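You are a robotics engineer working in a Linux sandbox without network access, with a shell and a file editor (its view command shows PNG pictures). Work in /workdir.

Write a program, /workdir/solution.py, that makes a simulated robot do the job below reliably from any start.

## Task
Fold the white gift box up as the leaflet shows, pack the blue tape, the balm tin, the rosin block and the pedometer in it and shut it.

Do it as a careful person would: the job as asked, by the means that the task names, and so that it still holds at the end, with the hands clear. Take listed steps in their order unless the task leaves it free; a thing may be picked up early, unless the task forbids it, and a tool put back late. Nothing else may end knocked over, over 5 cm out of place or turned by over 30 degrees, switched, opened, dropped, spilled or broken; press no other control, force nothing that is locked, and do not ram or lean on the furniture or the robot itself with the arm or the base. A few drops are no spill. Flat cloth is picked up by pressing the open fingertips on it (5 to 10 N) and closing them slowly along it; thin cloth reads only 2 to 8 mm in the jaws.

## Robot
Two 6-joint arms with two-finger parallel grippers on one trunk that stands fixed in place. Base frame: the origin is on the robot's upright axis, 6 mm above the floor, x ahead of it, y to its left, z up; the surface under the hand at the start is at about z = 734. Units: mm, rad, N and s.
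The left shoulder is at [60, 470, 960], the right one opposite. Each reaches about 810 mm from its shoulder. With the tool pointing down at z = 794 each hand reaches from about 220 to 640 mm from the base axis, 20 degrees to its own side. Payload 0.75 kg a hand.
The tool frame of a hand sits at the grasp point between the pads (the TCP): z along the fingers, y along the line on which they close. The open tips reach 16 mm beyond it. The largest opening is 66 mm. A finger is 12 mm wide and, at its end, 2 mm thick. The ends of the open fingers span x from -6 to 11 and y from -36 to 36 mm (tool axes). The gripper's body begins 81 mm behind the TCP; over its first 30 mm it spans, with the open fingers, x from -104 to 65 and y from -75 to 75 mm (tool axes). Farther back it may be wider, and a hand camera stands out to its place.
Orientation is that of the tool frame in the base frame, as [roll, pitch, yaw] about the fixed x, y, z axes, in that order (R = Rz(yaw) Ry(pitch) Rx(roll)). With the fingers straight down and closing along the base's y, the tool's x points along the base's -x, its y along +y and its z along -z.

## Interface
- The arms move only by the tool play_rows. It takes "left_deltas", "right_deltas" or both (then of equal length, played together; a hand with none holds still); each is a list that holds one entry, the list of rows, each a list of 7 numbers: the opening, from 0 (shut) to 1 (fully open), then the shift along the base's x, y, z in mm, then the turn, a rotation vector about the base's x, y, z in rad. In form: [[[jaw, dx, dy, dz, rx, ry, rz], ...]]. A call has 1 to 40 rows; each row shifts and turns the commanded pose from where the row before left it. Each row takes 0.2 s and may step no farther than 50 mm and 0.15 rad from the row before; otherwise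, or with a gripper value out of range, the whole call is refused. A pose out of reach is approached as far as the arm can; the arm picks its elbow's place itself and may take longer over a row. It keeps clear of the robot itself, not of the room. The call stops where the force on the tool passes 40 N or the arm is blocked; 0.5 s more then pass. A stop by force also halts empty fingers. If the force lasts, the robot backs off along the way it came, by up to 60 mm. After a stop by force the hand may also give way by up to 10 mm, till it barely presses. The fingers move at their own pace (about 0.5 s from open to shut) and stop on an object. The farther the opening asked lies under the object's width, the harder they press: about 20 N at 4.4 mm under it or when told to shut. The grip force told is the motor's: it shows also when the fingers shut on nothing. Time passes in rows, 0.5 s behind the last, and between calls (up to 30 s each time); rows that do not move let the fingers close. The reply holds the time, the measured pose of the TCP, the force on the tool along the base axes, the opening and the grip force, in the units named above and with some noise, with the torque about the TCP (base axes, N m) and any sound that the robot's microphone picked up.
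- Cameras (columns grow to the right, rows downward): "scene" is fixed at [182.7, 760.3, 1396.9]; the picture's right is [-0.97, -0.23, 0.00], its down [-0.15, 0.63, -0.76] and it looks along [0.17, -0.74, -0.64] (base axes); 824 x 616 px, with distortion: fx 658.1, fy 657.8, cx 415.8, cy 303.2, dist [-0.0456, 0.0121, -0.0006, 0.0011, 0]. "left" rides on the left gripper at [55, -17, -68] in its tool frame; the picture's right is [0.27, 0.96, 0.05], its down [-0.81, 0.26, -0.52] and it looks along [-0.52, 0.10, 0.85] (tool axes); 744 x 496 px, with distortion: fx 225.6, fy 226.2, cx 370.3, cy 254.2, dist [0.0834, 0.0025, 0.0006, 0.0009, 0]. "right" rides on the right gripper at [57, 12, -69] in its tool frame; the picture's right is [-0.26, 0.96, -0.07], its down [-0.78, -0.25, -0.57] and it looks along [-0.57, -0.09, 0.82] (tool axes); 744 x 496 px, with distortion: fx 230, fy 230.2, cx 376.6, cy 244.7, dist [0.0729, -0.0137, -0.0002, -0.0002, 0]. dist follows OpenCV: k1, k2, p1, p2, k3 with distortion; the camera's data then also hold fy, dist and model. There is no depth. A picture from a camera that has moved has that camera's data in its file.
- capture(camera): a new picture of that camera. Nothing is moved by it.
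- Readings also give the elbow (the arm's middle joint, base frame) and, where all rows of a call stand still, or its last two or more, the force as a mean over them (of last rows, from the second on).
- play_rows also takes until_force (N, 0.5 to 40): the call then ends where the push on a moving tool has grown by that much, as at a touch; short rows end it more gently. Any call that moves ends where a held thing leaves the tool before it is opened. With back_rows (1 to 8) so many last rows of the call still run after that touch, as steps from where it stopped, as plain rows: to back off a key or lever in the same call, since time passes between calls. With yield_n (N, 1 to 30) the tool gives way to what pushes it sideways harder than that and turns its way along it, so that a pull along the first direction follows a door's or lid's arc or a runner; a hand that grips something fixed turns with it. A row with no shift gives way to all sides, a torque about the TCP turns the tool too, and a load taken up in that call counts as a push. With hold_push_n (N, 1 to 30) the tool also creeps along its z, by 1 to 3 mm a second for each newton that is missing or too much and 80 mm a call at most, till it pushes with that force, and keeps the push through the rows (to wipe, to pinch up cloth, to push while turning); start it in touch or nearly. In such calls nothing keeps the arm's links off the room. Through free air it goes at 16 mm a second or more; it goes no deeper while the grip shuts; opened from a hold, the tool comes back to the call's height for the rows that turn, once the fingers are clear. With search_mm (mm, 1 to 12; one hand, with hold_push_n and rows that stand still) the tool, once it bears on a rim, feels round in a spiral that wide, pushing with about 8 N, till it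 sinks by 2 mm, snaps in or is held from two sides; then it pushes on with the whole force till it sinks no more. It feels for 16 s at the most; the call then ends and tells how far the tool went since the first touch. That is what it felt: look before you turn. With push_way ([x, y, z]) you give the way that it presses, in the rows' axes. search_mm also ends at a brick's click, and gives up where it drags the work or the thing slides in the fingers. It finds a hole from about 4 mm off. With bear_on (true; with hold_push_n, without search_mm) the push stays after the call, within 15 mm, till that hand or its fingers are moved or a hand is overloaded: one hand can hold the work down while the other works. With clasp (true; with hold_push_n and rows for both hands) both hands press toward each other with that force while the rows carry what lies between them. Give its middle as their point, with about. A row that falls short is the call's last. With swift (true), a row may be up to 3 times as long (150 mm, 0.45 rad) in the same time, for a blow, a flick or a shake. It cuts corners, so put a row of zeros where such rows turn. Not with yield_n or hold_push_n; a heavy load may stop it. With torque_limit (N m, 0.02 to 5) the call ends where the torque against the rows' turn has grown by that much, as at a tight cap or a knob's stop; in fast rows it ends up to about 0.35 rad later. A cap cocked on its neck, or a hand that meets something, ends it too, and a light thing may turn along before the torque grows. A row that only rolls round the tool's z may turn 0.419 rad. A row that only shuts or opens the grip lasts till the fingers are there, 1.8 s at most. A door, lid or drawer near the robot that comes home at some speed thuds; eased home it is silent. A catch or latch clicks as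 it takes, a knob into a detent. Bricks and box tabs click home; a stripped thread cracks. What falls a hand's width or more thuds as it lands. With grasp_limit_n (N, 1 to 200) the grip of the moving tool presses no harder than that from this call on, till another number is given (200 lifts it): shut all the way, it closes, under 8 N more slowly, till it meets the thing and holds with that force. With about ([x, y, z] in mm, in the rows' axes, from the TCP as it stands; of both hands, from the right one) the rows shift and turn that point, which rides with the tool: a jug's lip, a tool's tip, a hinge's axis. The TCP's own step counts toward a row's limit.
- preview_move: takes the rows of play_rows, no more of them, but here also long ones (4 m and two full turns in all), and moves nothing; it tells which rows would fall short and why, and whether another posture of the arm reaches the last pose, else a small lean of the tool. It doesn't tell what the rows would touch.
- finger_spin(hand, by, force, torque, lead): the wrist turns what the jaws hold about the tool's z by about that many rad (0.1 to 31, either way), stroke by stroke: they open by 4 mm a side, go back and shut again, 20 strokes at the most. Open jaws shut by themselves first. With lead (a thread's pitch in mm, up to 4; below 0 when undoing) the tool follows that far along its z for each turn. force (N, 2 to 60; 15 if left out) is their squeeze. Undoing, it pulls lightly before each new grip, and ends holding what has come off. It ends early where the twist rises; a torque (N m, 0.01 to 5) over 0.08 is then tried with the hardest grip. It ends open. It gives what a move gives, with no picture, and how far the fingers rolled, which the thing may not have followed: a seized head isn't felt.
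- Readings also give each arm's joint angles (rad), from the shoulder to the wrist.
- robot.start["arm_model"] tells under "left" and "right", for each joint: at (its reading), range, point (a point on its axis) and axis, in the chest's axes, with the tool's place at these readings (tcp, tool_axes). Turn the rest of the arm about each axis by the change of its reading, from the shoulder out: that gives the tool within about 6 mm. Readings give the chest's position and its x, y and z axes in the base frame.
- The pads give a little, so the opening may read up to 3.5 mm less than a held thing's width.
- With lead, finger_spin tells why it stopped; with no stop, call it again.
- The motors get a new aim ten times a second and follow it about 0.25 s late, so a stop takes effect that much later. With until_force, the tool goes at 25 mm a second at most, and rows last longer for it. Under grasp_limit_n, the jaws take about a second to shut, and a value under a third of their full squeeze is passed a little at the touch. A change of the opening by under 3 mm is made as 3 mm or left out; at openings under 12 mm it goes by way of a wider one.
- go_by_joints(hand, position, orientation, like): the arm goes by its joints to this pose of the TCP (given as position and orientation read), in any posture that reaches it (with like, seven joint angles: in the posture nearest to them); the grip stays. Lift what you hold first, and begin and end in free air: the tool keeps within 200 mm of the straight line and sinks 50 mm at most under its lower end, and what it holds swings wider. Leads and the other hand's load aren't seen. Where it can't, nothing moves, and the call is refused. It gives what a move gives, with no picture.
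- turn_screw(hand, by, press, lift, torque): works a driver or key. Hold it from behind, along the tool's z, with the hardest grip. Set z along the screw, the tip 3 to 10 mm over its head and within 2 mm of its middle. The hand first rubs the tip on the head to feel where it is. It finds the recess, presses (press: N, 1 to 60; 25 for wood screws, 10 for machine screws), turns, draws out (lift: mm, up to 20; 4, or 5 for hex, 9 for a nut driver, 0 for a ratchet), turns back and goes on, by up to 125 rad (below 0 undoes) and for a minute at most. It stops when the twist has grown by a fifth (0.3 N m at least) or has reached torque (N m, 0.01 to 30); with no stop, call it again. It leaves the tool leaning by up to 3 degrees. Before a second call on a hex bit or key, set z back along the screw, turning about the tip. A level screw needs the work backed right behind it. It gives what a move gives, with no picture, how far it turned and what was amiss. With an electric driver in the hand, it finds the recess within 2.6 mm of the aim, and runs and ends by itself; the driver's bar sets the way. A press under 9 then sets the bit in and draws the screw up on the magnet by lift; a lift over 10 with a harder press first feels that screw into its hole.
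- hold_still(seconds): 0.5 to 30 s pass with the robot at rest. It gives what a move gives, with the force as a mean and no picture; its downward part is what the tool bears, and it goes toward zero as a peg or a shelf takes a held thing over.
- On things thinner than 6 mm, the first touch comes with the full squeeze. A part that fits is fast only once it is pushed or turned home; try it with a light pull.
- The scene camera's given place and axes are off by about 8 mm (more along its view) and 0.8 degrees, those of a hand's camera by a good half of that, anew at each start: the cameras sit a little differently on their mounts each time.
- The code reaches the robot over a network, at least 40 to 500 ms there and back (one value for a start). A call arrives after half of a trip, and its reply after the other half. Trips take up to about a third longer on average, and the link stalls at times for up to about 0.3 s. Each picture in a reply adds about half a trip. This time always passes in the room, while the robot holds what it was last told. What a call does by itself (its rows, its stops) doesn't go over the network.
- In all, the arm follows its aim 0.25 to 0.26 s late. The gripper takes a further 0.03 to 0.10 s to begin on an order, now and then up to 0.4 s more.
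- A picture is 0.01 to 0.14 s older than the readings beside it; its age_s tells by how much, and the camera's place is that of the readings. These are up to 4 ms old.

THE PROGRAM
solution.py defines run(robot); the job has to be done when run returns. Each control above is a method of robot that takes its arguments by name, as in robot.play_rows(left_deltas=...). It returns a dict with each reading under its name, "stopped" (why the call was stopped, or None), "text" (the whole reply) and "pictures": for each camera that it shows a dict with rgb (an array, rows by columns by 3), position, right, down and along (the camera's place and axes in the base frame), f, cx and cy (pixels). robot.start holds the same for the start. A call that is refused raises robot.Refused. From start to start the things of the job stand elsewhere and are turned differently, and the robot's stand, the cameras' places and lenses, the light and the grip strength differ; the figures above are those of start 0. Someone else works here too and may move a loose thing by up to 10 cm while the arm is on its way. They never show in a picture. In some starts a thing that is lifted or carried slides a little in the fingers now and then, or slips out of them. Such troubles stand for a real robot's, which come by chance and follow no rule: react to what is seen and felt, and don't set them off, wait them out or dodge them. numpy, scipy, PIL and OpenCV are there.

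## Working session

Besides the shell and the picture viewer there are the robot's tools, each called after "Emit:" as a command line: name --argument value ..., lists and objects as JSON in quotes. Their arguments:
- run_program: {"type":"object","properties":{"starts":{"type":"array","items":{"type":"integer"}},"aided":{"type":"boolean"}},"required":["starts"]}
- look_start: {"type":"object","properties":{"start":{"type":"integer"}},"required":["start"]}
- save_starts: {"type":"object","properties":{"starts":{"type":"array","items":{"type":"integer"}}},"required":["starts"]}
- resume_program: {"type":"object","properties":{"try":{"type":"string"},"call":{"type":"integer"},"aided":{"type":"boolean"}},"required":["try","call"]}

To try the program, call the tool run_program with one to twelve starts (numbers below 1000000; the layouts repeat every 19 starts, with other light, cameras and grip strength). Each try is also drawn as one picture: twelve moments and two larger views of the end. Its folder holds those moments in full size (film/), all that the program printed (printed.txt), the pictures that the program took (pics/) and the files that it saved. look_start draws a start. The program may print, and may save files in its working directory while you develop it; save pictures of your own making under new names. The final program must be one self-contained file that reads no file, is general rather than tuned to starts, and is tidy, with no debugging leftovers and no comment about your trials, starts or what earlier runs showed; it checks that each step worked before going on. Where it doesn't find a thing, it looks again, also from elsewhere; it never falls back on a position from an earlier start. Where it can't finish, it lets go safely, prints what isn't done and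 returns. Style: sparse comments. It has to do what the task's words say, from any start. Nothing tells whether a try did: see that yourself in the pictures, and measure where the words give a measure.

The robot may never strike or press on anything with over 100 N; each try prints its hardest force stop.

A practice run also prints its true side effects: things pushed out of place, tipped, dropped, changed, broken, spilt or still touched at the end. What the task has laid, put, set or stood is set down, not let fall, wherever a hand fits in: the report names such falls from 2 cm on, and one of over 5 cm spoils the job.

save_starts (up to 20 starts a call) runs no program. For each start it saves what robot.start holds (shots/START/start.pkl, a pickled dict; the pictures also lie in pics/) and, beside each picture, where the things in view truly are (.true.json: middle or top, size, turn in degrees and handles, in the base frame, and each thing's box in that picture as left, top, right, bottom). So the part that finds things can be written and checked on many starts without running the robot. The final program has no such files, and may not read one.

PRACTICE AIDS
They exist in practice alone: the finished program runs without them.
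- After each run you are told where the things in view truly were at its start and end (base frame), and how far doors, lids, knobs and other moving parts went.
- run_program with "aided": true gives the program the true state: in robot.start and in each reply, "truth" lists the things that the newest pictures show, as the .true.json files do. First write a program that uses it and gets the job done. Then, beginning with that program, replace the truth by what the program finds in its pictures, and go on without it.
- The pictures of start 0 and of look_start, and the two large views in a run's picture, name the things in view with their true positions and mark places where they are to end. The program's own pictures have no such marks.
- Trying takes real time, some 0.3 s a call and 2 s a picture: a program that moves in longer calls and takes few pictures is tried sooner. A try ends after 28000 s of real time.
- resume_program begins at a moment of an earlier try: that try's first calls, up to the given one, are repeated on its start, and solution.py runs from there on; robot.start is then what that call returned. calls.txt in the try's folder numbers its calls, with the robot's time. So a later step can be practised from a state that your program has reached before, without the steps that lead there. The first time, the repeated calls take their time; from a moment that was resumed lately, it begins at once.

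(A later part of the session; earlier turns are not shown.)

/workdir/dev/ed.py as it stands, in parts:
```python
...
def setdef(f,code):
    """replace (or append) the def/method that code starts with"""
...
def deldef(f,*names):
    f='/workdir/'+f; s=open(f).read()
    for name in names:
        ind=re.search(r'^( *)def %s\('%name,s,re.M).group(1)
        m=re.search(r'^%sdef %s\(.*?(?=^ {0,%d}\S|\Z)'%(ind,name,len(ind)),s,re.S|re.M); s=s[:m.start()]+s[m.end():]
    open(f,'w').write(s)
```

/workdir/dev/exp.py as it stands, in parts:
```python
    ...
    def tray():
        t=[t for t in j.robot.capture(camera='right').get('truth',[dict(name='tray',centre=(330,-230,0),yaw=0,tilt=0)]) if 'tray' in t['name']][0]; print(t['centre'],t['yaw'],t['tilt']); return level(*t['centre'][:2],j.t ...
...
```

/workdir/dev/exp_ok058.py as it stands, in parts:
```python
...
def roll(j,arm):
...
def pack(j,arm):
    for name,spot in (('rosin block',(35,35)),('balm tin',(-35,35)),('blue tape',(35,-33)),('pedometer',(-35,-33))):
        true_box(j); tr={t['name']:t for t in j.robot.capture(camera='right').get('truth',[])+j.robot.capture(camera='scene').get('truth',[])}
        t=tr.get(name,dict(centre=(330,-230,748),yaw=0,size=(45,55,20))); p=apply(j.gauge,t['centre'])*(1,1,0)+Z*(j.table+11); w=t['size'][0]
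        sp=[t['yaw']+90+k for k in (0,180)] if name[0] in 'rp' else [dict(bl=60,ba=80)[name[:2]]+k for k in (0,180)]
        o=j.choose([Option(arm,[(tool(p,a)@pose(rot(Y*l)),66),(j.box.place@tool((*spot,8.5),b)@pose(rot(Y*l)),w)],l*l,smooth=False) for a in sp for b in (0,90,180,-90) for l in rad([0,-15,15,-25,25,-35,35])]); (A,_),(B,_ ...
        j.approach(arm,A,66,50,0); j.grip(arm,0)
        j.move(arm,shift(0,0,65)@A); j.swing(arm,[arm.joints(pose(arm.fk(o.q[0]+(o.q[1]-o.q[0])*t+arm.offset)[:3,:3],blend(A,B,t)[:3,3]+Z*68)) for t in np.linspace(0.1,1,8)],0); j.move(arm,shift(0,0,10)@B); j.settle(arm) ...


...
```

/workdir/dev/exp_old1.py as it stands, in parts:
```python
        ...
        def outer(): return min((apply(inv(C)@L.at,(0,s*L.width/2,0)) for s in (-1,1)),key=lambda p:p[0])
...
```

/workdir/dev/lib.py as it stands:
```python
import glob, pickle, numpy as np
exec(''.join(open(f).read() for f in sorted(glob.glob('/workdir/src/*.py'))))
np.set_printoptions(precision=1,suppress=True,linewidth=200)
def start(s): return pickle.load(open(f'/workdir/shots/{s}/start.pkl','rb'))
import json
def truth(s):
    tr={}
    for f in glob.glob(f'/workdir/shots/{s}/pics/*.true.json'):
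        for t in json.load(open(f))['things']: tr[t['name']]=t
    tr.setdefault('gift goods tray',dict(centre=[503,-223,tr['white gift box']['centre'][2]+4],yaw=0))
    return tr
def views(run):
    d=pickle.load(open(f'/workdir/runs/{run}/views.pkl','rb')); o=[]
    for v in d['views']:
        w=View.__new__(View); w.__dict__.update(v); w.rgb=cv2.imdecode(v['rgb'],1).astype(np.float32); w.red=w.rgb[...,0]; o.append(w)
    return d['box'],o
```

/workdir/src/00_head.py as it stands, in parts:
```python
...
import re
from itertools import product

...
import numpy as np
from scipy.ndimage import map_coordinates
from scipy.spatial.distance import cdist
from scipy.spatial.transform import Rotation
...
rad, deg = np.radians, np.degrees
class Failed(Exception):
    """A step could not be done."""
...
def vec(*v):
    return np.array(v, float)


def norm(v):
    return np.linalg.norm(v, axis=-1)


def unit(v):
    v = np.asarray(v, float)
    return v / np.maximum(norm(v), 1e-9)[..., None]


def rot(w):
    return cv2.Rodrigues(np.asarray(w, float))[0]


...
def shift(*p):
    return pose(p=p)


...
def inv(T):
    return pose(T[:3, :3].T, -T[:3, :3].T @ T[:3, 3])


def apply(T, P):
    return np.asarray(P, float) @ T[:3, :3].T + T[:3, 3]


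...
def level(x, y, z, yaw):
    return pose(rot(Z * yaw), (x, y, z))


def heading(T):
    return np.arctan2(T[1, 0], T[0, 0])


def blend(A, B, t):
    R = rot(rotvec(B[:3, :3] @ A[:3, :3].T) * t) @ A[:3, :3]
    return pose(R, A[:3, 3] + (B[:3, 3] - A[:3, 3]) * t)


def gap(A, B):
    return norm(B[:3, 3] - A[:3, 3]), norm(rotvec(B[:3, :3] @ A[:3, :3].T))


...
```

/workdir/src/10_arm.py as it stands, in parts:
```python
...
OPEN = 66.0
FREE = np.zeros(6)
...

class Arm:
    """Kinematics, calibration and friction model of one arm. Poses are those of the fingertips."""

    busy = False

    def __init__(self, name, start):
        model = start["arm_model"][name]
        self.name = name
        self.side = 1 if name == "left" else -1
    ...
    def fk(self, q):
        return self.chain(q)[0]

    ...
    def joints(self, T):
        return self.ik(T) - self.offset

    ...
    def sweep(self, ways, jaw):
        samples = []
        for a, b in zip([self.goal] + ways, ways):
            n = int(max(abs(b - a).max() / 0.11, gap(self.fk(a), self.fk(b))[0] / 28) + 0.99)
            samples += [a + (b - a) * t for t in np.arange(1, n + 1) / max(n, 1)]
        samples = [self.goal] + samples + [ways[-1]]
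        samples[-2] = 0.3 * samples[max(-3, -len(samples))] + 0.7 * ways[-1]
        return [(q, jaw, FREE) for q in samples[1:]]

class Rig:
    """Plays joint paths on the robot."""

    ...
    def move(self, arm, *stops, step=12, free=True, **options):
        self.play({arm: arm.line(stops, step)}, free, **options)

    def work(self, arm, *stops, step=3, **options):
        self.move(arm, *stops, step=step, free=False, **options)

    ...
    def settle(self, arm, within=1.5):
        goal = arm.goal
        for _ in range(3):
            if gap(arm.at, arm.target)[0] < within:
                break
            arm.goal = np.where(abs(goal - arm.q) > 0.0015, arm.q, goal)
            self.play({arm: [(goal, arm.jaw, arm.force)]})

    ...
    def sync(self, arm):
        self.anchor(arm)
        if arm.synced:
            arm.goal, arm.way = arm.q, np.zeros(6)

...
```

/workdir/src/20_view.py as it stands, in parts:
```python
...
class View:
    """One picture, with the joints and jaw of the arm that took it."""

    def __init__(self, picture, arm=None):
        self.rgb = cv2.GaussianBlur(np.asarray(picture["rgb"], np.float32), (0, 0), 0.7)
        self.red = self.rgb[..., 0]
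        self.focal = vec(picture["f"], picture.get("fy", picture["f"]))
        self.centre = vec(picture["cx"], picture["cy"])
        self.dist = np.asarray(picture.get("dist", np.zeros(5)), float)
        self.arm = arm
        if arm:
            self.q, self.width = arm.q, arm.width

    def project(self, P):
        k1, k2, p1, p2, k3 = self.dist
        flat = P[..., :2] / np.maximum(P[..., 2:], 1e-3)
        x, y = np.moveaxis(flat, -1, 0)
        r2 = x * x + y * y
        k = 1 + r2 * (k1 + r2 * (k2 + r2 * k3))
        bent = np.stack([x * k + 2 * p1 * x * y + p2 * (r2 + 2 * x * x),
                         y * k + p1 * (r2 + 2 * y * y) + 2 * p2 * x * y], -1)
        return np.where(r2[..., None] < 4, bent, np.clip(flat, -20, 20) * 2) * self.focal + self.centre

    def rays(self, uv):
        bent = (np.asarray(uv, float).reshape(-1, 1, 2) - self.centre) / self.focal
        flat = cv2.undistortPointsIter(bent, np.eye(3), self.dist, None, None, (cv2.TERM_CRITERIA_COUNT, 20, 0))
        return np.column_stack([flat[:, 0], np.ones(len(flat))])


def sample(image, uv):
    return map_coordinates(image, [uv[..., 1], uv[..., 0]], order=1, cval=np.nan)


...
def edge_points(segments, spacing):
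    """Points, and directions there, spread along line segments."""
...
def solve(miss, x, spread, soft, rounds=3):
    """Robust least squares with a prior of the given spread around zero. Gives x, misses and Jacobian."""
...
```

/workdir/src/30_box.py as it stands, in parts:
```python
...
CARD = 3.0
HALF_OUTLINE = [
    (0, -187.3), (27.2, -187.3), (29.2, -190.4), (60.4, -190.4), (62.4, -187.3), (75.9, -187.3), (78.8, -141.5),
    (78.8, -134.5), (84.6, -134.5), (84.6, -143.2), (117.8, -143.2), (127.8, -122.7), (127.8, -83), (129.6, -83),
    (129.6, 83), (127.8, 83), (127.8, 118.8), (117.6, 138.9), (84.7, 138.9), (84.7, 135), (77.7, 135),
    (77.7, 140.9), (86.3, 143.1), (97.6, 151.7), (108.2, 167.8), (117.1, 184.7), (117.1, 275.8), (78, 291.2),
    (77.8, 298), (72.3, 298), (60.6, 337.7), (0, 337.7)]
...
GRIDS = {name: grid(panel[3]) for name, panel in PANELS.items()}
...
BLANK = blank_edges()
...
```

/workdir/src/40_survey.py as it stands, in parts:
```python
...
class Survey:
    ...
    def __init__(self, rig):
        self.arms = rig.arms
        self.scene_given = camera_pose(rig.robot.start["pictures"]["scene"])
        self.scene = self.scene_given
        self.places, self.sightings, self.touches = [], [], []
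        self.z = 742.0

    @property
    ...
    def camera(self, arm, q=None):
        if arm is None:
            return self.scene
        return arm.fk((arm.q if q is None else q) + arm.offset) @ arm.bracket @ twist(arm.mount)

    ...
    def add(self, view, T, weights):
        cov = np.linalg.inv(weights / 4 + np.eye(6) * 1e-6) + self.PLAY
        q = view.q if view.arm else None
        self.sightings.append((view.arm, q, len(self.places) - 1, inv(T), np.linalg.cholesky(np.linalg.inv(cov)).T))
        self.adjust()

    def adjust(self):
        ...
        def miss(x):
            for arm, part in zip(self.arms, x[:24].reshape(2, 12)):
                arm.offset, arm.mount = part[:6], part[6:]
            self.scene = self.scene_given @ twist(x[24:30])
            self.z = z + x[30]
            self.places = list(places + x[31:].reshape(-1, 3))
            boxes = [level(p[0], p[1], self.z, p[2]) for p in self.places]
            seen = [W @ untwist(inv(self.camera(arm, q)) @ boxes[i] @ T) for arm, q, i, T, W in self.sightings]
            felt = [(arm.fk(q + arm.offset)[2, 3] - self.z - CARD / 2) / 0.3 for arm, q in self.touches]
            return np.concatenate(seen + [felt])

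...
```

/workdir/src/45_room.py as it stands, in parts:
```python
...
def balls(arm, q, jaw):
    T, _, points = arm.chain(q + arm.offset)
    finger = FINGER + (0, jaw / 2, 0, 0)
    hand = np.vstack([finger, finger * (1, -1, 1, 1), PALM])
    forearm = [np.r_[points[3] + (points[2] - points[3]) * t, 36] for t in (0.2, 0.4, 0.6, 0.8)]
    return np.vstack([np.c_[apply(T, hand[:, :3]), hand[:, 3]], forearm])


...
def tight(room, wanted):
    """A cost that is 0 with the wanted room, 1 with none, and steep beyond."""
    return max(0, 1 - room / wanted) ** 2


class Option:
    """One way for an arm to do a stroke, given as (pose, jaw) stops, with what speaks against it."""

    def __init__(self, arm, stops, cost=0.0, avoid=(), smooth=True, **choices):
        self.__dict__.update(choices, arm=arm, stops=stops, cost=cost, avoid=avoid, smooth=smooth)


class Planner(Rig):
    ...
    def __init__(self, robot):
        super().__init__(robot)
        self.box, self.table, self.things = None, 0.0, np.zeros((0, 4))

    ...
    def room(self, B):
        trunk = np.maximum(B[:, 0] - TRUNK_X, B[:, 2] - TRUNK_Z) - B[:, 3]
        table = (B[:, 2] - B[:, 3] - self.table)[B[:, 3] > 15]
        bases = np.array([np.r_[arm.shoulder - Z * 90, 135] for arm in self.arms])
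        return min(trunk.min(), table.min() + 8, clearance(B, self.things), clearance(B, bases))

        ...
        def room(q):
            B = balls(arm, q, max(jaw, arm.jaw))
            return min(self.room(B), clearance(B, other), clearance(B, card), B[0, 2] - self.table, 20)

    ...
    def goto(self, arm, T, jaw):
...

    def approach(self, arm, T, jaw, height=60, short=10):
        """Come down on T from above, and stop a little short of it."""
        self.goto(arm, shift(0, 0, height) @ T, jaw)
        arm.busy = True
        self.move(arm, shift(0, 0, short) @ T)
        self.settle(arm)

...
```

View /workdir/tmp/a.png

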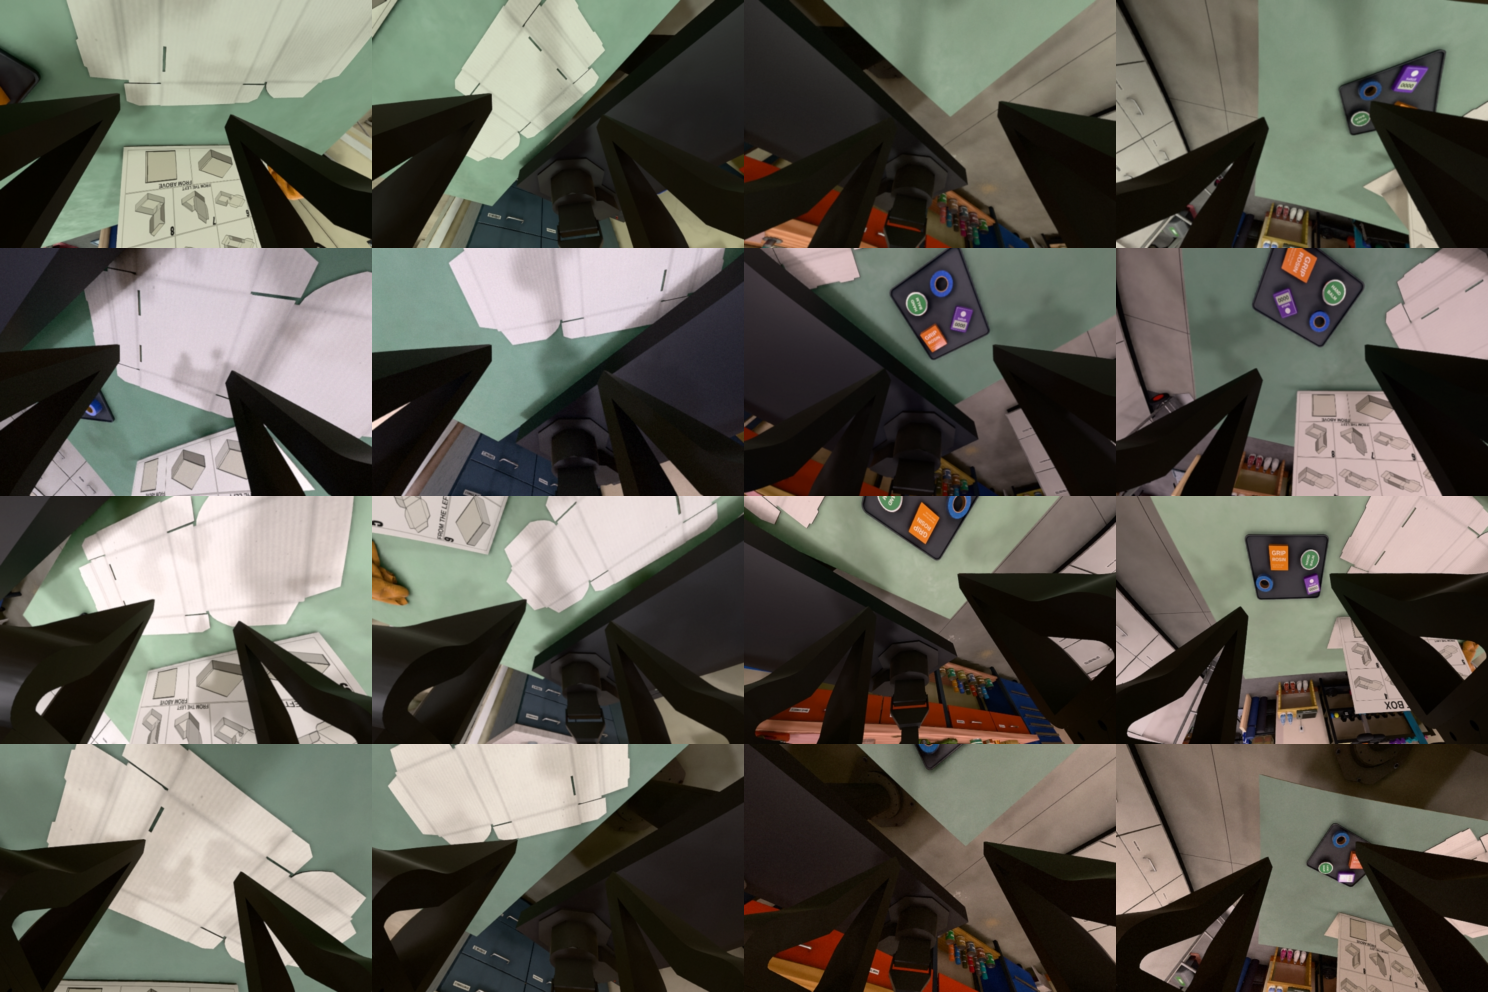

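```bash
cd /workdir && dev/p <<'E'
sub('src/20_view.py','''    """One picture, with the joints and jaw of the arm that took it."""
''','''    """One picture, with the joints of the arm that took it."""
''','''        self.arm = arm
        if arm:
            self.q, self.width = arm.q, arm.width
''','''        self.arm, self.q = arm, arm and arm.q

    def calibrate(self, camera, white, table):
        """Set the camera's pose, take out its colour cast, and mark what is table and what is white."""
        self.camera, self.eye = camera, camera[:3, 3]
        self.colour = self.rgb * (white.mean() / white).astype(np.float32)
        self.light = self.colour.max(-1)
        self.tint, green = tint(self.colour), tint(table / white * 200)
        smooth = cv2.GaussianBlur(self.tint, (0, 0), 1)
        self.green = (smooth @ green / (green @ green)).astype(np.float32)
        plain = (abs(smooth @ unit(green[::-1] * (1, -1))) < 0.16) & (self.light > 50)
        self.table = plain & (self.green > 0.6) & (self.green < 2.6)
        self.white = plain & (abs(self.green) < 0.45)

    def pixels(self, P):
        return self.project(apply(inv(self.camera), P))

    def at(self, image, P):
        """The image's values where the points show, and 0 for those out of view."""
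        uv = np.round(self.pixels(P)).astype(int)
        inside = np.clip(uv, 0, np.subtract(image.shape[1::-1], 1))
        return (image[inside[..., 1], inside[..., 0]].T * (uv == inside).all(-1).T).T
''','''def sample(image, uv):''','''def tint(rgb):
    return np.log((rgb[..., 1:] + 2) / (rgb[..., :1] + 2))


def sample(image, uv):''')
sub('src/40_survey.py','''        self.z = 742.0
''','''        self.z, self.colours = 742.0, {}
''','''        q = view.q if view.arm else None
        self.sightings.append((view.arm, q, len(self.places) - 1, inv(T), np.linalg.cholesky(np.linalg.inv(cov)).T))
        self.adjust()
''','''        self.sightings.append((view.arm, view.q, len(self.places) - 1, inv(T), np.linalg.cholesky(np.linalg.inv(cov)).T))
        self.adjust()
        view.camera = inv(T)
        card, table = (view.at(view.rgb, BLANK[0] + BLANK[2] * out) for out in (-8, 12))
        lit = (card[:, 0] > 1.15 * table[:, 0]) & (table[:, 1] > 70)
        self.colours[view.arm] = self.colours.get(view.arm, []) + list(zip(card[lit][::9], table[lit][::9]))

    def calibrated(self, view):
        pairs = np.array(self.colours[view.arm])
        view.calibrate(self.camera(view.arm, view.q), *np.median(pairs / pairs[..., 1:2], axis=0))
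        return view
''')
E
cat > src/42_table.py <<'E'


# ---------------------------------------------------------------- the table

TRAY = vec(85, 100)
TRAY_FLOOR, TRAY_HEIGHT = 4.0, 10.0


def outside(P, half, radius=0.0):
    """Signed distance from a rounded rectangle around the origin."""
    d = abs(P[..., :2]) - half + radius
    return norm(np.maximum(d, 0)) + np.minimum(d.max(-1), 0) - radius


def rim(half, radius, z, spacing=4.0):
    """Points around a rounded rectangle, with the directions along it and outward."""
    turns = [(k + t) * np.pi / 2 for k in range(4) for t in np.linspace(1e-3, 1 - 1e-3, int(radius / spacing) + 2)]
    out = np.c_[np.cos(turns), np.sin(turns)]
    corners = np.insert(np.sign(out) * (half - radius) + out * radius, 2, z, 1)
    P, along = edge_points(zip(corners, np.roll(corners, -1, 0)), spacing)
    return P, along, np.cross(along, Z)


class Table:
    """A map of the table top from many pictures: where it is bare, and where the tray and the leaflet stand."""

    CELL, CORNER, SIZE = 5.0, vec(60, -700), (170, 300)

    def __init__(self, views, blank):
        self.z = blank[2, 3] - CARD / 2
        cells = np.insert(np.moveaxis(np.indices(self.SIZE), 0, -1) * self.CELL + self.CORNER, 2, self.z, -1)
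        green, white, seen = np.zeros((3, *self.SIZE))
        for view in views:
            steep = unit(view.eye - cells)[..., 2] > 0.3
            green += view.at(cv2.erode(view.table.astype(np.uint8), np.ones((3, 3))), cells) * steep
            white += view.at(view.white & (view.light > 80), cells) * steep
            seen += (view.at(view.light, cells) > 0) * steep
        local = apply(inv(blank), cells).reshape(-1, 3)
        under = cKDTree(np.vstack(list(GRIDS.values()))).query(local)[0].reshape(self.SIZE) < 22
        bare = cv2.medianBlur((green > 0.25 * white).astype(np.uint8), 3) > 0
        self.tray = self.find_tray(~bare & ~under & (white < 0.25 * seen), bare)
        if self.tray is not None:
            under |= outside(apply(inv(self.tray), cells), TRAY) < 14
        free = ndimage.binary_closing(bare | under, iterations=2)
        standing = ndimage.binary_opening(~free & (white > 0) & (cells[..., 0] > 400), iterations=2)
        self.free, self.leaflet = self.depth(free), -self.depth(standing)

    def depth(self, mask):
        return (ndimage.distance_transform_edt(mask) - ndimage.distance_transform_edt(~mask)) * self.CELL

    def read(self, field, P):
        return ndimage.map_coordinates(field, ((P[:, :2] - self.CORNER) / self.CELL).T, order=1, mode="nearest")

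    def find_tray(self, dark, bare):
        around = np.insert(np.moveaxis(np.indices((65, 65)) - 32, 0, -1) * self.CELL, 2, 0, -1)
        image, best = dark.astype(np.float32) - bare, []
        for yaw in rad(np.arange(0, 180, 3)):
            d = outside(around @ rot(Z * yaw), TRAY, 12)
            inner, ring = d < 0, (d > 0) & (d < 25)
            score = cv2.filter2D(image, -1, inner / inner.sum() - ring / ring.sum())
            cell = np.unravel_index(score.argmax(), self.SIZE)
            best.append((score[cell], *(np.multiply(cell, self.CELL) + self.CORNER), self.z, yaw))
        return level(*max(best)[1:]) if max(best)[0] > 1.1 else None

    def clearance(self, B):
        """From balls to the leaflet, which leans back from its foot."""
        height = B[:, 2] - self.z
        return (np.maximum(self.read(self.leaflet, B) * 0.88 + height * 0.47, height - 290) - B[:, 3]).min()
E
dev/p <<'E'
sub('src/00_head.py','from scipy.ndimage import map_coordinates\n','from scipy import ndimage\nfrom scipy.spatial import cKDTree\n','from itertools','from functools import partial\nfrom itertools')
sub('src/20_view.py','return map_coordinates','return ndimage.map_coordinates')
E
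cat >> dev/lib.py <<'E'
def calibrated(run):
    B,vs=views(run); col={}
    for v in vs:
        a,b=(v.at(v.rgb,apply(B,BLANK[0]+BLANK[2]*o)) for o in (-8,12)); lit=(a[:,0]>1.15*b[:,0])&(b[:,1]>70)
        col.setdefault(v.name,[]).extend(zip(a[lit],b[lit]))
    for v in vs: p=np.array(col[v.name]); v.calibrate(v.camera,*np.median(p/p[...,1:2],0))
    return B,vs
def drawmap(t,extra=()):
    im=np.zeros((*t.SIZE,3),np.uint8); im[t.free>0]=(90,160,90); im[t.leaflet<0]=(220,220,220)
    px=lambda P:np.int32((P[:,:2]-t.CORNER)/t.CELL)[:,::-1].copy()
    if t.tray is not None: cv2.polylines(im,[px(apply(t.tray,rim(TRAY,12,0)[0]))],True,(0,255,255))
    for P in extra: cv2.polylines(im,[px(P)],True,(0,0,255))
    return im[::-1,::-1]
OUT=np.insert(np.array(HALF_OUTLINE),2,0,1); OUT=np.vstack([OUT,OUT[::-1]*(-1,1,1)])
E
cat > tmp/m2.py <<'E'
exec(open('/workdir/dev/lib.py').read())
o=[]
import time
for s in (5,6,8,15):
    B,vs=calibrated(f'060_start{s}'); t0=time.time(); t=Table(vs,B); tr=truth(s)['gift goods tray']
    print(s,time.time()-t0,t.tray[:3,3],deg(heading(t.tray)),tr['centre'],tr['yaw']%180)
    o.append(drawmap(t,[apply(B,OUT)]))
cv2.imwrite('tmp/a.png',cv2.resize(np.vstack([np.hstack(o[i:i+2]) for i in range(0,len(o),2)]),None,fx=1.6,fy=1.6))
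E
python3 tmp/m2.py; grep -h -A12 leaflet shots/*/pics/*.true.json | tr -d ' \n' | grep -o '"name":"giftboxleaflet"[^}]*}' | head -5
```

```text
5 0.44768714904785156 [400.  -40.  749.2] 39.0 [405.0, -39.0, 754.0] 40.0
6 0.4458754062652588 [ 340.  -270.   733.9] 165.0 [335.0, -275.0, 739.0] 165.0
8 0.4272651672363281 [ 425.  -230.   734.6] 9.0 [423.0, -227.0, 739.0] 10.0
15 0.40936994552612305 [ 475.  -100.   742.6] 168.0 [473.0, -99.0, 748.0] 169.0
```

View /workdir/tmp/a.png

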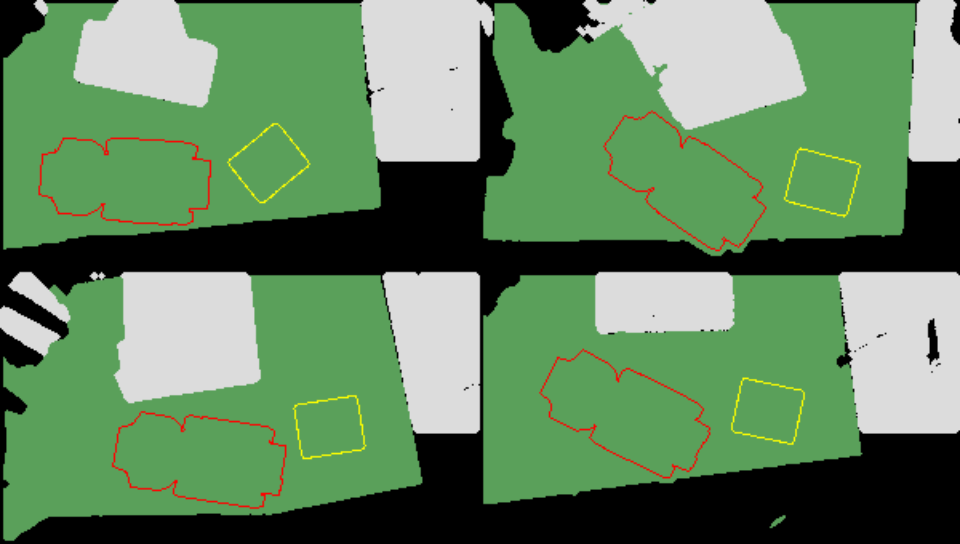

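```bash
cd /workdir && dev/p <<'E'
sub('src/42_table.py','''        free = ndimage.binary_closing(bare | under, iterations=2)
        standing = ndimage.binary_opening(~free & (white > 0) & (cells[..., 0] > 400), iterations=2)
        self.free, self.leaflet = self.depth(free), -self.depth(standing)
''','''        hull = cv2.convexHull(cv2.findNonZero(largest(bare | under).astype(np.uint8) * bare))
        top = cv2.fillConvexPoly(np.zeros(self.SIZE, np.uint8), hull, 1) > 0
        taken = ndimage.binary_opening(top & ~bare & ~under, iterations=2)
        self.to_edge, self.to_things = self.depth(top), self.depth(~taken)
        self.leaflet = self.leaning_sheet(cells[largest(taken & (white > 0))])
''')
deldef('src/42_table.py','clearance')
setdef('src/42_table.py','''
    def leaning_sheet(self, foot):
        """Balls on a sheet that leans back from the near edge of its footprint."""
        if len(foot) < 200:
            return np.zeros((0, 4))
        depths = np.array([foot @ rot(Z * yaw)[0] for yaw in rad(np.arange(-44, 45, 2))])
        depths -= np.percentile(depths, 1, axis=1)[:, None]
        depth = depths[(depths < 12).sum(1).argmax()]
        return np.insert(foot + np.outer(depth * 1.8, Z), 3, 4, 1)[depth < 160][::7]
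''')
sub('src/42_table.py','''class Table:''','''def largest(mask):
    labels, _ = ndimage.label(mask)
    return labels == np.bincount(labels.ravel(), minlength=2)[1:].argmax() + 1


class Table:''')
sub('dev/lib.py','im[t.free>0]=(90,160,90); im[t.leaflet<0]=(220,220,220)','im[t.to_edge>0]=(90,160,90); im[t.to_things<0]=(220,220,220)')
E
cat > tmp/m2.py <<'E'
exec(open('/workdir/dev/lib.py').read())
o=[]
for s in (5,6,8,15):
    B,vs=calibrated(f'060_start{s}'); t=Table(vs,B); v=vs[-1]; im=v.rgb[...,::-1].astype(np.uint8).copy()
    for u in v.pixels(t.leaflet[:,:3]): cv2.circle(im,tuple(np.int32(u)),1,(0,0,255),-1)
    o.append(np.vstack([cv2.resize(drawmap(t,[apply(B,OUT)]),(360,204)),cv2.resize(im,(360,270),interpolation=cv2.INTER_AREA)]))
cv2.imwrite('tmp/a.png',np.hstack(o))
E
python3 tmp/m2.py
```

```text
(no output)
```

View /workdir/tmp/a.png

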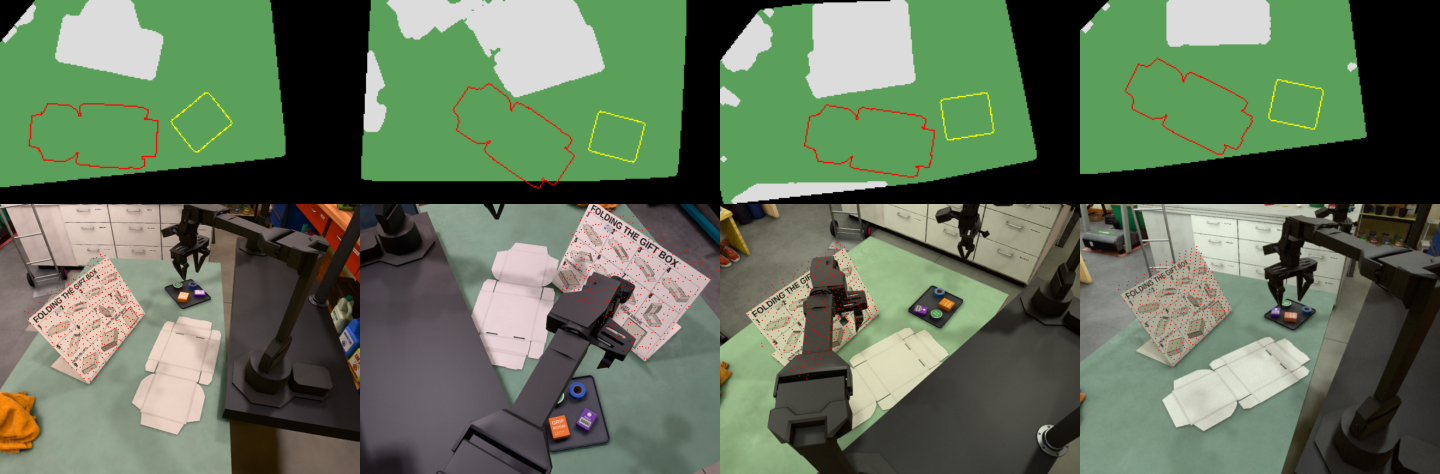

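```bash
cd /workdir && cat > tmp/g1.py <<'E'
exec(open('/workdir/dev/lib.py').read())
o=[]
for s in range(19):
    f=glob.glob(f'/workdir/shots/{s}/pics/*right*.true.json')[0]; th=[t for t in json.load(open(f))['things'] if t['name'] in ('blue tape','balm tin','rosin block','pedometer')]
    if len(th)<3: continue
    b=np.array([t['box'] for t in th]); c=(b[:,:2].min(0)+b[:,2:].max(0))//2
    im=cv2.copyMakeBorder(start(s)['pictures']['right']['rgb'],90,90,90,90,0)[c[1]:c[1]+180,c[0]:c[0]+180,::-1]
    im=cv2.resize(im,None,fx=1.5,fy=1.5,interpolation=cv2.INTER_CUBIC); cv2.putText(im,str(s),(3,15),0,0.5,(0,0,255),2); o.append(im)
while len(o)%5: o.append(o[0]*0)
cv2.imwrite('tmp/a.png',np.vstack([np.hstack(o[i:i+5]) for i in range(0,len(o),5)]))
for n in ('blue tape','balm tin','rosin block','pedometer','gift goods tray'):
    print(n,{tuple(truth(s)[n].get('size',())) for s in range(19) if n in truth(s)})
E
python3 tmp/g1.py
```

```text
Traceback (most recent call last):
  File "/workdir/tmp/g1.py", line 6, in <module>
    b=np.array([t['box'] for t in th]); c=(b[:,:2].min(0)+b[:,2:].max(0))//2
                ~^^^^^^^
KeyError: 'box'
```

View /workdir/tmp/a.png

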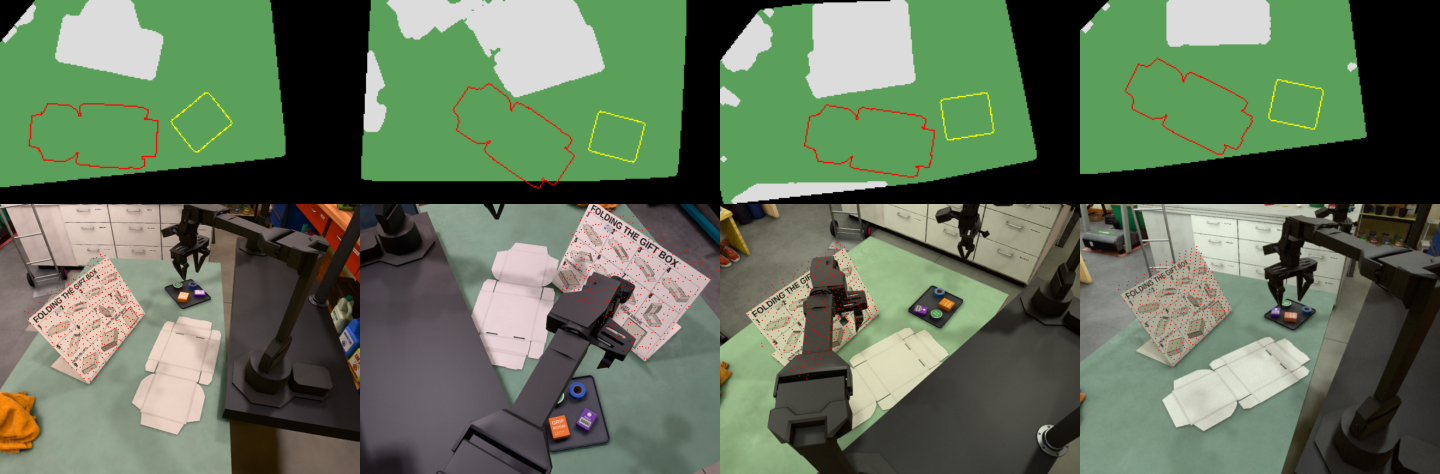

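```bash
cd /workdir && sed -i "s/if t\['name'\] in (/if 'box' in t and t['name'] in (/" tmp/g1.py && python3 tmp/g1.py
```

```text
blue tape {(46.0, 44.0, 20.0)}
balm tin {(49.0, 49.0, 20.0)}
rosin block {(45.0, 55.0, 20.0)}
pedometer {(40.0, 54.0, 18.0)}
gift goods tray {(), (170.0, 200.0, 10.0)}
```

View /workdir/tmp/a.png

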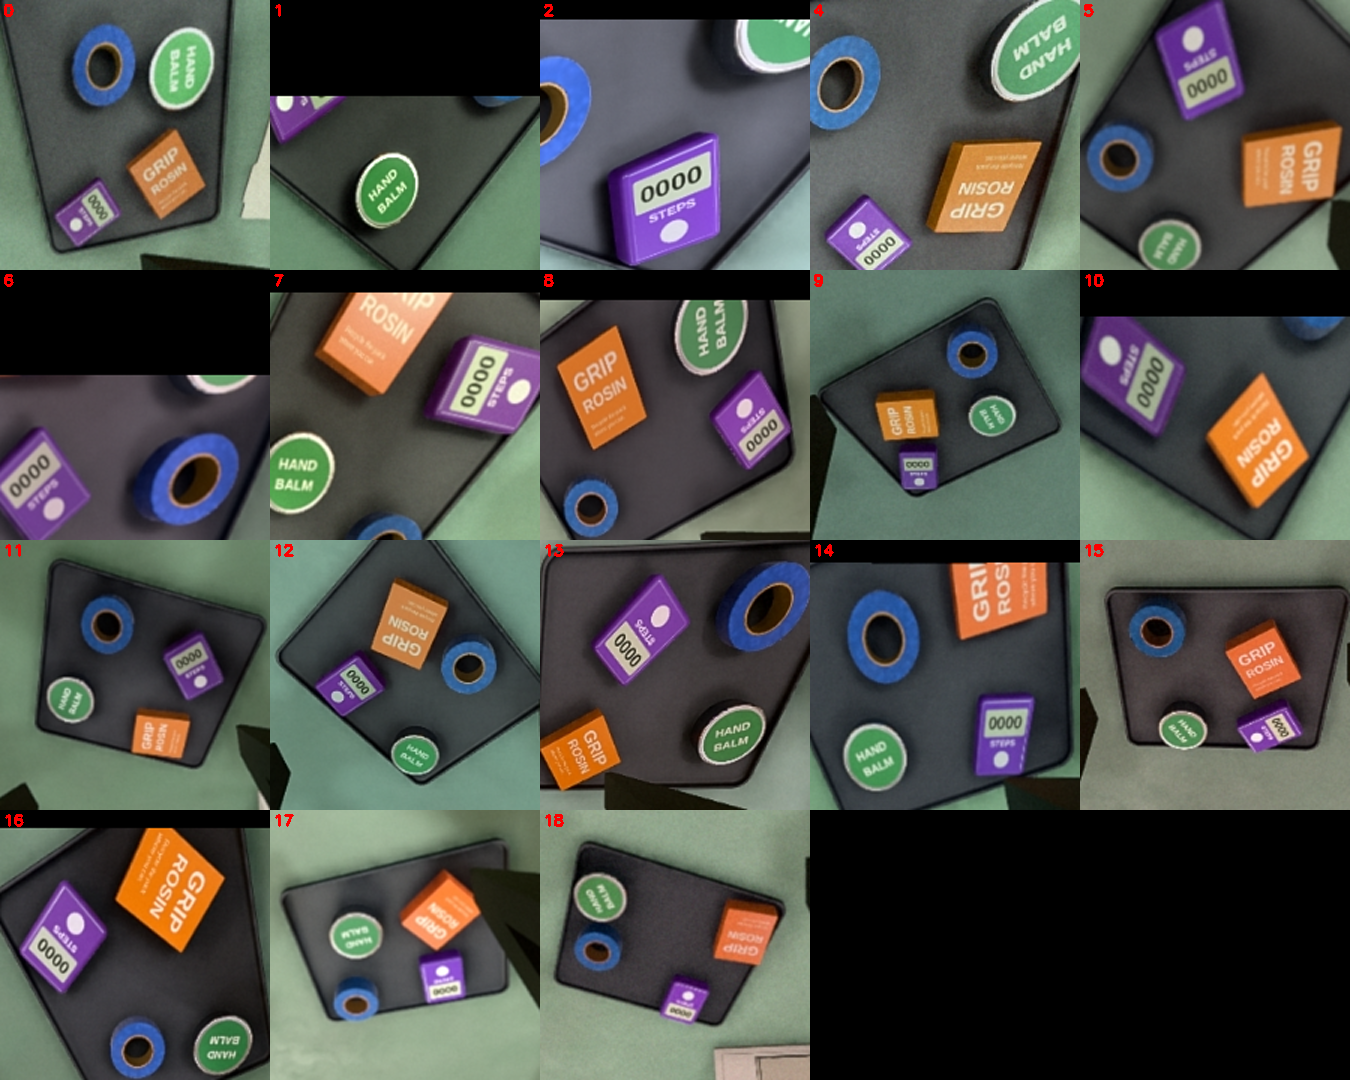

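```bash
cd /workdir && cat > src/43_goods.py <<'E'


# ---------------------------------------------------------------- the goods

class Good:
    """A thing to pack: the range of its hue, and the half sizes, corner radius and heights of its coloured part."""

    def __init__(self, name, hues, half, radius, heights, width):
        self.name, self.hues, self.half, self.radius, self.heights = name, hues, vec(*half), radius, heights
        self.width, self.round = width, radius > 10
        self.place = None

    def outlines(self, view):
        hue, saturation, light = cv2.split(cv2.cvtColor(view.colour, cv2.COLOR_RGB2HSV))
        low, high = self.hues
        mask = ((hue - low) % 360 < high - low) & (saturation > 0.3) & (saturation * light > 22) & ~view.table
        mask = cv2.morphologyEx(mask.astype(np.uint8), cv2.MORPH_CLOSE, np.ones((3, 3)))
        for contour in cv2.findContours(mask, cv2.RETR_EXTERNAL, cv2.CHAIN_APPROX_NONE)[0]:
            hull = cv2.convexHull(contour)[:, 0]
            if cv2.contourArea(hull) > 150 and (hull > 0).all() and (hull + 1 < mask.shape[::-1]).all():
                yield np.vstack([np.linspace(a, b, int(norm(b - a) / 2) + 1, endpoint=False)
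                                 for a, b in zip(hull, np.roll(hull, 1, 0))])

    def find(self, view, z):
        """The place on the plane at height z where a patch of its colour has its outline, or None."""
        fits = [(1.8, None)]
        for outline in self.outlines(view):
            rays = view.rays(outline)
            if rays[:, 2].max() > -0.3:
                continue
            P = np.array([view.eye + rays * (z + h - view.eye[2]) / rays[:, 2:] for h in self.heights])
            middle = shift(*P.mean((0, 1))[:2], z)

            def miss(x):
                return outside(apply(inv(middle @ level(*x[:2], 0, x[2])), P), self.half, self.radius).min(0) - x[3]

            for yaw in (0,) if self.round else (-1, 0, 1):
                x, r, _ = solve(miss, vec(0, 0, yaw, 0), vec(20, 20, 2, 0.3), 1.5, 8)
                fits.append((abs(r).mean() + abs(x[3]) / 3, middle @ level(*x[:2], 0, x[2])))
        return min(fits, key=lambda fit: fit[0])[1]

    def distance(self, P):
        return outside(apply(inv(self.place), P), self.half, self.radius) - (self.width / 2 - self.half[0])


def all_goods():
    return [Good("rosin block", (-5, 45), (22.5, 27.5), 1, (0, 10, 20), 45),
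            Good("balm tin", (95, 165), (21.5, 21.5), 21.5, (20,), 49),
            Good("blue tape", (195, 240), (22.5, 22.5), 22.5, (0, 10, 20), 45),
            Good("pedometer", (250, 305), (20, 27), 4, (0, 9, 18), 40)]
E
dev/p <<'E'
sub('src/20_view.py','''        return np.column_stack([flat[:, 0], np.ones(len(flat))])''','''        return unit(np.insert(flat[:, 0], 2, 1, 1)) @ self.camera[:3, :3].T''')
E
grep -n "\.rays(" src/*.py; cat > tmp/g2.py <<'E'
exec(open('/workdir/dev/lib.py').read())
for s in (5,6,8,15):
    B,vs=calibrated(f'060_start{s}'); tr=truth(s)
    for i,v in enumerate(vs):
        if v.name=='left': continue
        o=''
        for g in all_goods():
            T=g.find(v,B[2,3]+1.5); t=tr[g.name]
            if T is not None: o+=f" {g.name[:3]} {T[:2,3]-t['centre'][:2]}"+('' if g.round else f" {(deg(heading(T))-t['yaw']+90)%180-90:.0f}")
        if o: print(s,i,v.name,o)
    v=vs[-2]; t=tr['balm tin']; P=np.array(t['centre'])+Z*10+rim(vec(18,18),18,0)[0]; print(np.percentile(v.at(v.green,P),[10,50,90]),np.percentile(v.green[v.table],[50,90,99,99.9]))
E
python3 tmp/g2.py
```

```text
src/43_goods.py:28:            rays = view.rays(outline)
5 0 scene  blu [-2.4 -1. ]
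5 1 right  ros [-1.4 -1. ] -1 blu [-1.  -2.3] ped [-2.7 -0.6] -0
5 12 right  ped [-47.6  21.3] 48
5 14 right  ros [0.5 0.5] -0
5 18 right  blu [-1.4 -0.6] ped [-2.6 -1.8] 0
5 19 scene  blu [-1.6 -2.8] ped [-1.7 -2.3] 2
[0.8 1.8 2.7] [1.  1.1 1.2 2.2]
6 0 scene  ros [3.6 3.1] 1 blu [3.8 4.6]
6 1 right  blu [5.8 7.4] ped [6.5 4.9] 0
6 17 right  ros [3.5 4.1] 1 blu [4.1 5.1] ped [5.3 4.1] 1
6 18 right  blu [5.3 5.3] ped [5.2 3.5] 1
6 19 scene  ros [3.6 3.1] 1 blu [3.7 4.4] ped [4.4 2.9] 0
[0.1 1.3 2.7] [1.1 1.2 1.4 2.5]
8 0 scene  ros [1.4 0.3] 2 blu [1.5 2. ] ped [0.3 1.2] -1
8 1 right  ros [0.2 0.7] 1 blu [1.3 1.1] ped [-1.   1.4] 1
8 17 right  ros [0.3 1.7] 0
8 18 right  ros [0.6 0.3] 1 bal [-1.1  0.2] blu [2.  0.7] ped [-0.4  1.1] -1
8 19 scene  ros [1.2 0.6] 3 blu [1.6 2. ] ped [-0.   1.5] 0
[2.3 2.9 3.2] [1.  1.  1.1 2.3]
15 0 scene  blu [ 3.7 -1.9] ped [ 2.2 -1.1] -5
15 1 right  ros [2.9 0.5] 1 blu [ 4.4 -0.9] ped [2.7 1.1] 1
15 11 right  ros [ 3.7 -0. ] 1
15 13 right  ros [2.4 0.3] 0
15 15 right  ros [-160.7  135.6] 72
15 18 right  blu [3.3 0.9]
15 19 scene  ros [3.  0.6] 4 blu [ 3.7 -1.8] ped [ 2.1 -0.7] -5
[2.2 2.6 3.1] [1.  1.1 1.2 2.3]
```

```bash
cd /workdir && dev/p <<'E'
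sub('src/43_goods.py','''(saturation > 0.3) & (saturation * light > 22) & ~view.table''','''(saturation > 0.22) & (saturation * light > 24)''',
'cv2.RETR_EXTERNAL','cv2.RETR_LIST',
'''            if cv2.contourArea(hull) > 150 and (hull > 0).all() and (hull + 1 < mask.shape[::-1]).all():''',
'''            if cv2.contourArea(contour, True) < -100 and (hull > 0).all() and (hull + 1 < mask.shape[::-1]).all():''',
'-0.3:','-0.45:','(1.8, None)','(1.4, None)')
E
sed -i 's/if v.name==.left.: continue/if v.name!="right": continue/; $d' tmp/g2.py; python3 tmp/g2.py
```

```text
5 1 right  ros [-1.2 -0.8] -1 bal [-2.2 -1.5] blu [-0.8 -2.4] ped [-2.8 -0.6] -0
5 14 right  ros [0.6 0.4] -0
5 18 right  bal [-2.8 -2.2] blu [-1.1 -0.6] ped [-2.6 -1.7] 0
6 1 right  blu [6.  7.5] ped [6.8 5.3] 0
6 17 right  ros [3.5 4. ] 1 bal [4.3 4.5] blu [4.1 5.1] ped [5.3 4. ] 1
6 18 right  bal [4.4 4.1] blu [5.4 5.3] ped [5.2 3.5] 1
8 1 right  ros [0.2 0.7] 1 blu [1.4 0.9] ped [-0.9  1.4] 0
8 17 right  ros [0.3 1.7] 0
8 18 right  ros [0.6 0.3] 1 bal [-1.1  0.2] blu [2.1 0.6] ped [-0.3  1.1] -0
15 1 right  ros [2.9 0.4] 2 bal [3.9 0.6] blu [ 4.6 -0.9] ped [2.3 1.1] 1
15 11 right  ros [ 3.7 -0. ] 1 bal [ 5.2 -0.2]
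15 13 right  ros [2.4 0.2] 0
15 18 right  bal [2.5 0.9] blu [3.1 1.1]
```

```bash
cd /workdir && dev/p <<'E'
sub('src/45_room.py','''class Option:
    """One way for an arm to do a stroke, given as (pose, jaw) stops, with what speaks against it."""

    def __init__(self, arm, stops, cost=0.0, avoid=(), smooth=True, **choices):
        self.__dict__.update(choices, arm=arm, stops=stops, cost=cost, avoid=avoid, smooth=smooth)
''','''def above(stop, height):
    return shift(0, 0, height) @ stop[0], stop[1]


class Option:
    """One way for an arm to do a stroke. path() gives its (pose, jaw, force) stops, and actions between them."""

    def __init__(self, arm, path, step=4, avoid=(), upright=1.0, smooth=True):
        self.arm, self.path, self.step, self.avoid = arm, path, step, avoid
        self.stops = [stop for stop in path() if not callable(stop)]
        self.q = np.array([arm.joints(stop[0]) for stop in self.stops])
        margin, turns = arm.margin(self.q), abs(np.diff(self.q, axis=0)).max(initial=0)
        self.cost = (tight(margin, 0.16) + 60 * max(0, -margin) + 4 * smooth * max(0, turns - 0.7) ** 2
                     + max(0, abs(self.q[:, 3]).max() - 1.3) + upright * np.mean([1 + s[0][2, 2] for s in self.stops]))


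def options(arm, path, *choices, **traits):
    return [Option(arm, partial(path, *choice), **traits) for choice in product(*choices)]
''','''        self.box, self.table, self.things = None, 0.0, np.zeros((0, 4))''','''        self.box, self.ground, self.things = None, 750.0, np.zeros((0, 4))''')
s=open('/workdir/src/45_room.py').read().replace('self.table','self.ground'); open('/workdir/src/45_room.py','w').write(s)
setdef('src/45_room.py','''
    def rate(self, options, keep=30):
        """The best of the options, with the cost of nearness to the room added."""
        best = sorted(options, key=lambda o: o.cost)[:2 * keep]
        for option in best:
            option.balls = np.vstack([balls(option.arm, q, stop[1]) for q, stop in zip(option.q, option.stops)])
            option.cost += 2 * tight(self.room(option.balls), 16)
            option.cost += tight(clearance(option.balls[option.balls[:, 3] > 10], option.avoid), 16)
        return sorted(best, key=lambda o: o.cost)[:keep]

    def weigh(self, *lists):
        """The best option of one list, or the best pair from two lists for the two arms, and its cost."""
        cost, choice = np.inf, None
        for some in sorted(product(*map(self.rate, lists)), key=lambda some: sum(o.cost for o in some)):
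            total = sum(o.cost for o in some)
            if total >= cost:
                break
            total += tight(clearance(some[0].balls, some[1].balls), 16) if len(some) > 1 else 0
            if total < cost:
                cost, choice = total, some
        return choice, cost

    def choose(self, *lists):
        choice, cost = self.weigh(*lists)
        if cost > 4:
            raise Failed("there is no room for the hands")
        return choice
''')
deldef('src/45_room.py','approach','leave','park')
setdef('src/45_room.py','''
    def near(self, arm, T, short=0):
        """Go straight toward T in free air, and stop that short of it."""
        self.move(arm, blend(T, arm.target, short / max(gap(T, arm.target)[0], short, 1)))
        self.settle(arm)

    def leave(self, arm, height=60):
        self.work(arm, shift(0, 0, height) @ arm.target, step=12)
        self.release(arm)

    def release(self, arm):
        arm.busy = False
        self.sync(arm)

    def park(self, arm):
        self.goto(arm, arm.rest, OPEN)
''')
sub('src/40_survey.py','''            felt = [(arm.fk(q + arm.offset)[2, 3] - self.z - CARD / 2) / 0.3 for arm, q in self.touches]''',
'''            tips = [arm.fk(q + arm.offset) for arm, q in self.touches.items()]
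            felt = [(apply(T, lowest_corner(T))[2] - self.z - CARD / 2) / 0.3 for T in tips]''','self.touches = [], [], []','self.touches = [], [], {}')
sub('src/00_head.py','''class Arm:''','''def lowest_corner(T):
    return np.r_[np.tanh(T[2, :2] * -8) * (6, 2), 0]


class Arm:''','''        return [(q, jaw, FREE) for q in samples[1:]]
''' if 0 else 'from itertools import product','from itertools import groupby, product')
sub('src/10_arm.py','''samples[1:]]

class Rig''','''samples[1:]]


class Rig''') if 'samples[1:]]\n\nclass Rig' in open('/workdir/src/10_arm.py').read() else 0
E
grep -n "class Arm\|def lowest" src/*.py
```

```text
src/10_arm.py:13:class Arm:Traceback (most recent call last):
  File "<stdin>", line 76, in <module>
  File "/workdir/dev/ed.py", line 4, in sub
    assert s.count(a)==1,(f,a,s.count(a)); s=s.replace(a,b)
           ^^^^^^^^^^^^^
AssertionError: ('/workdir/src/00_head.py', 'class Arm:', 0)
```

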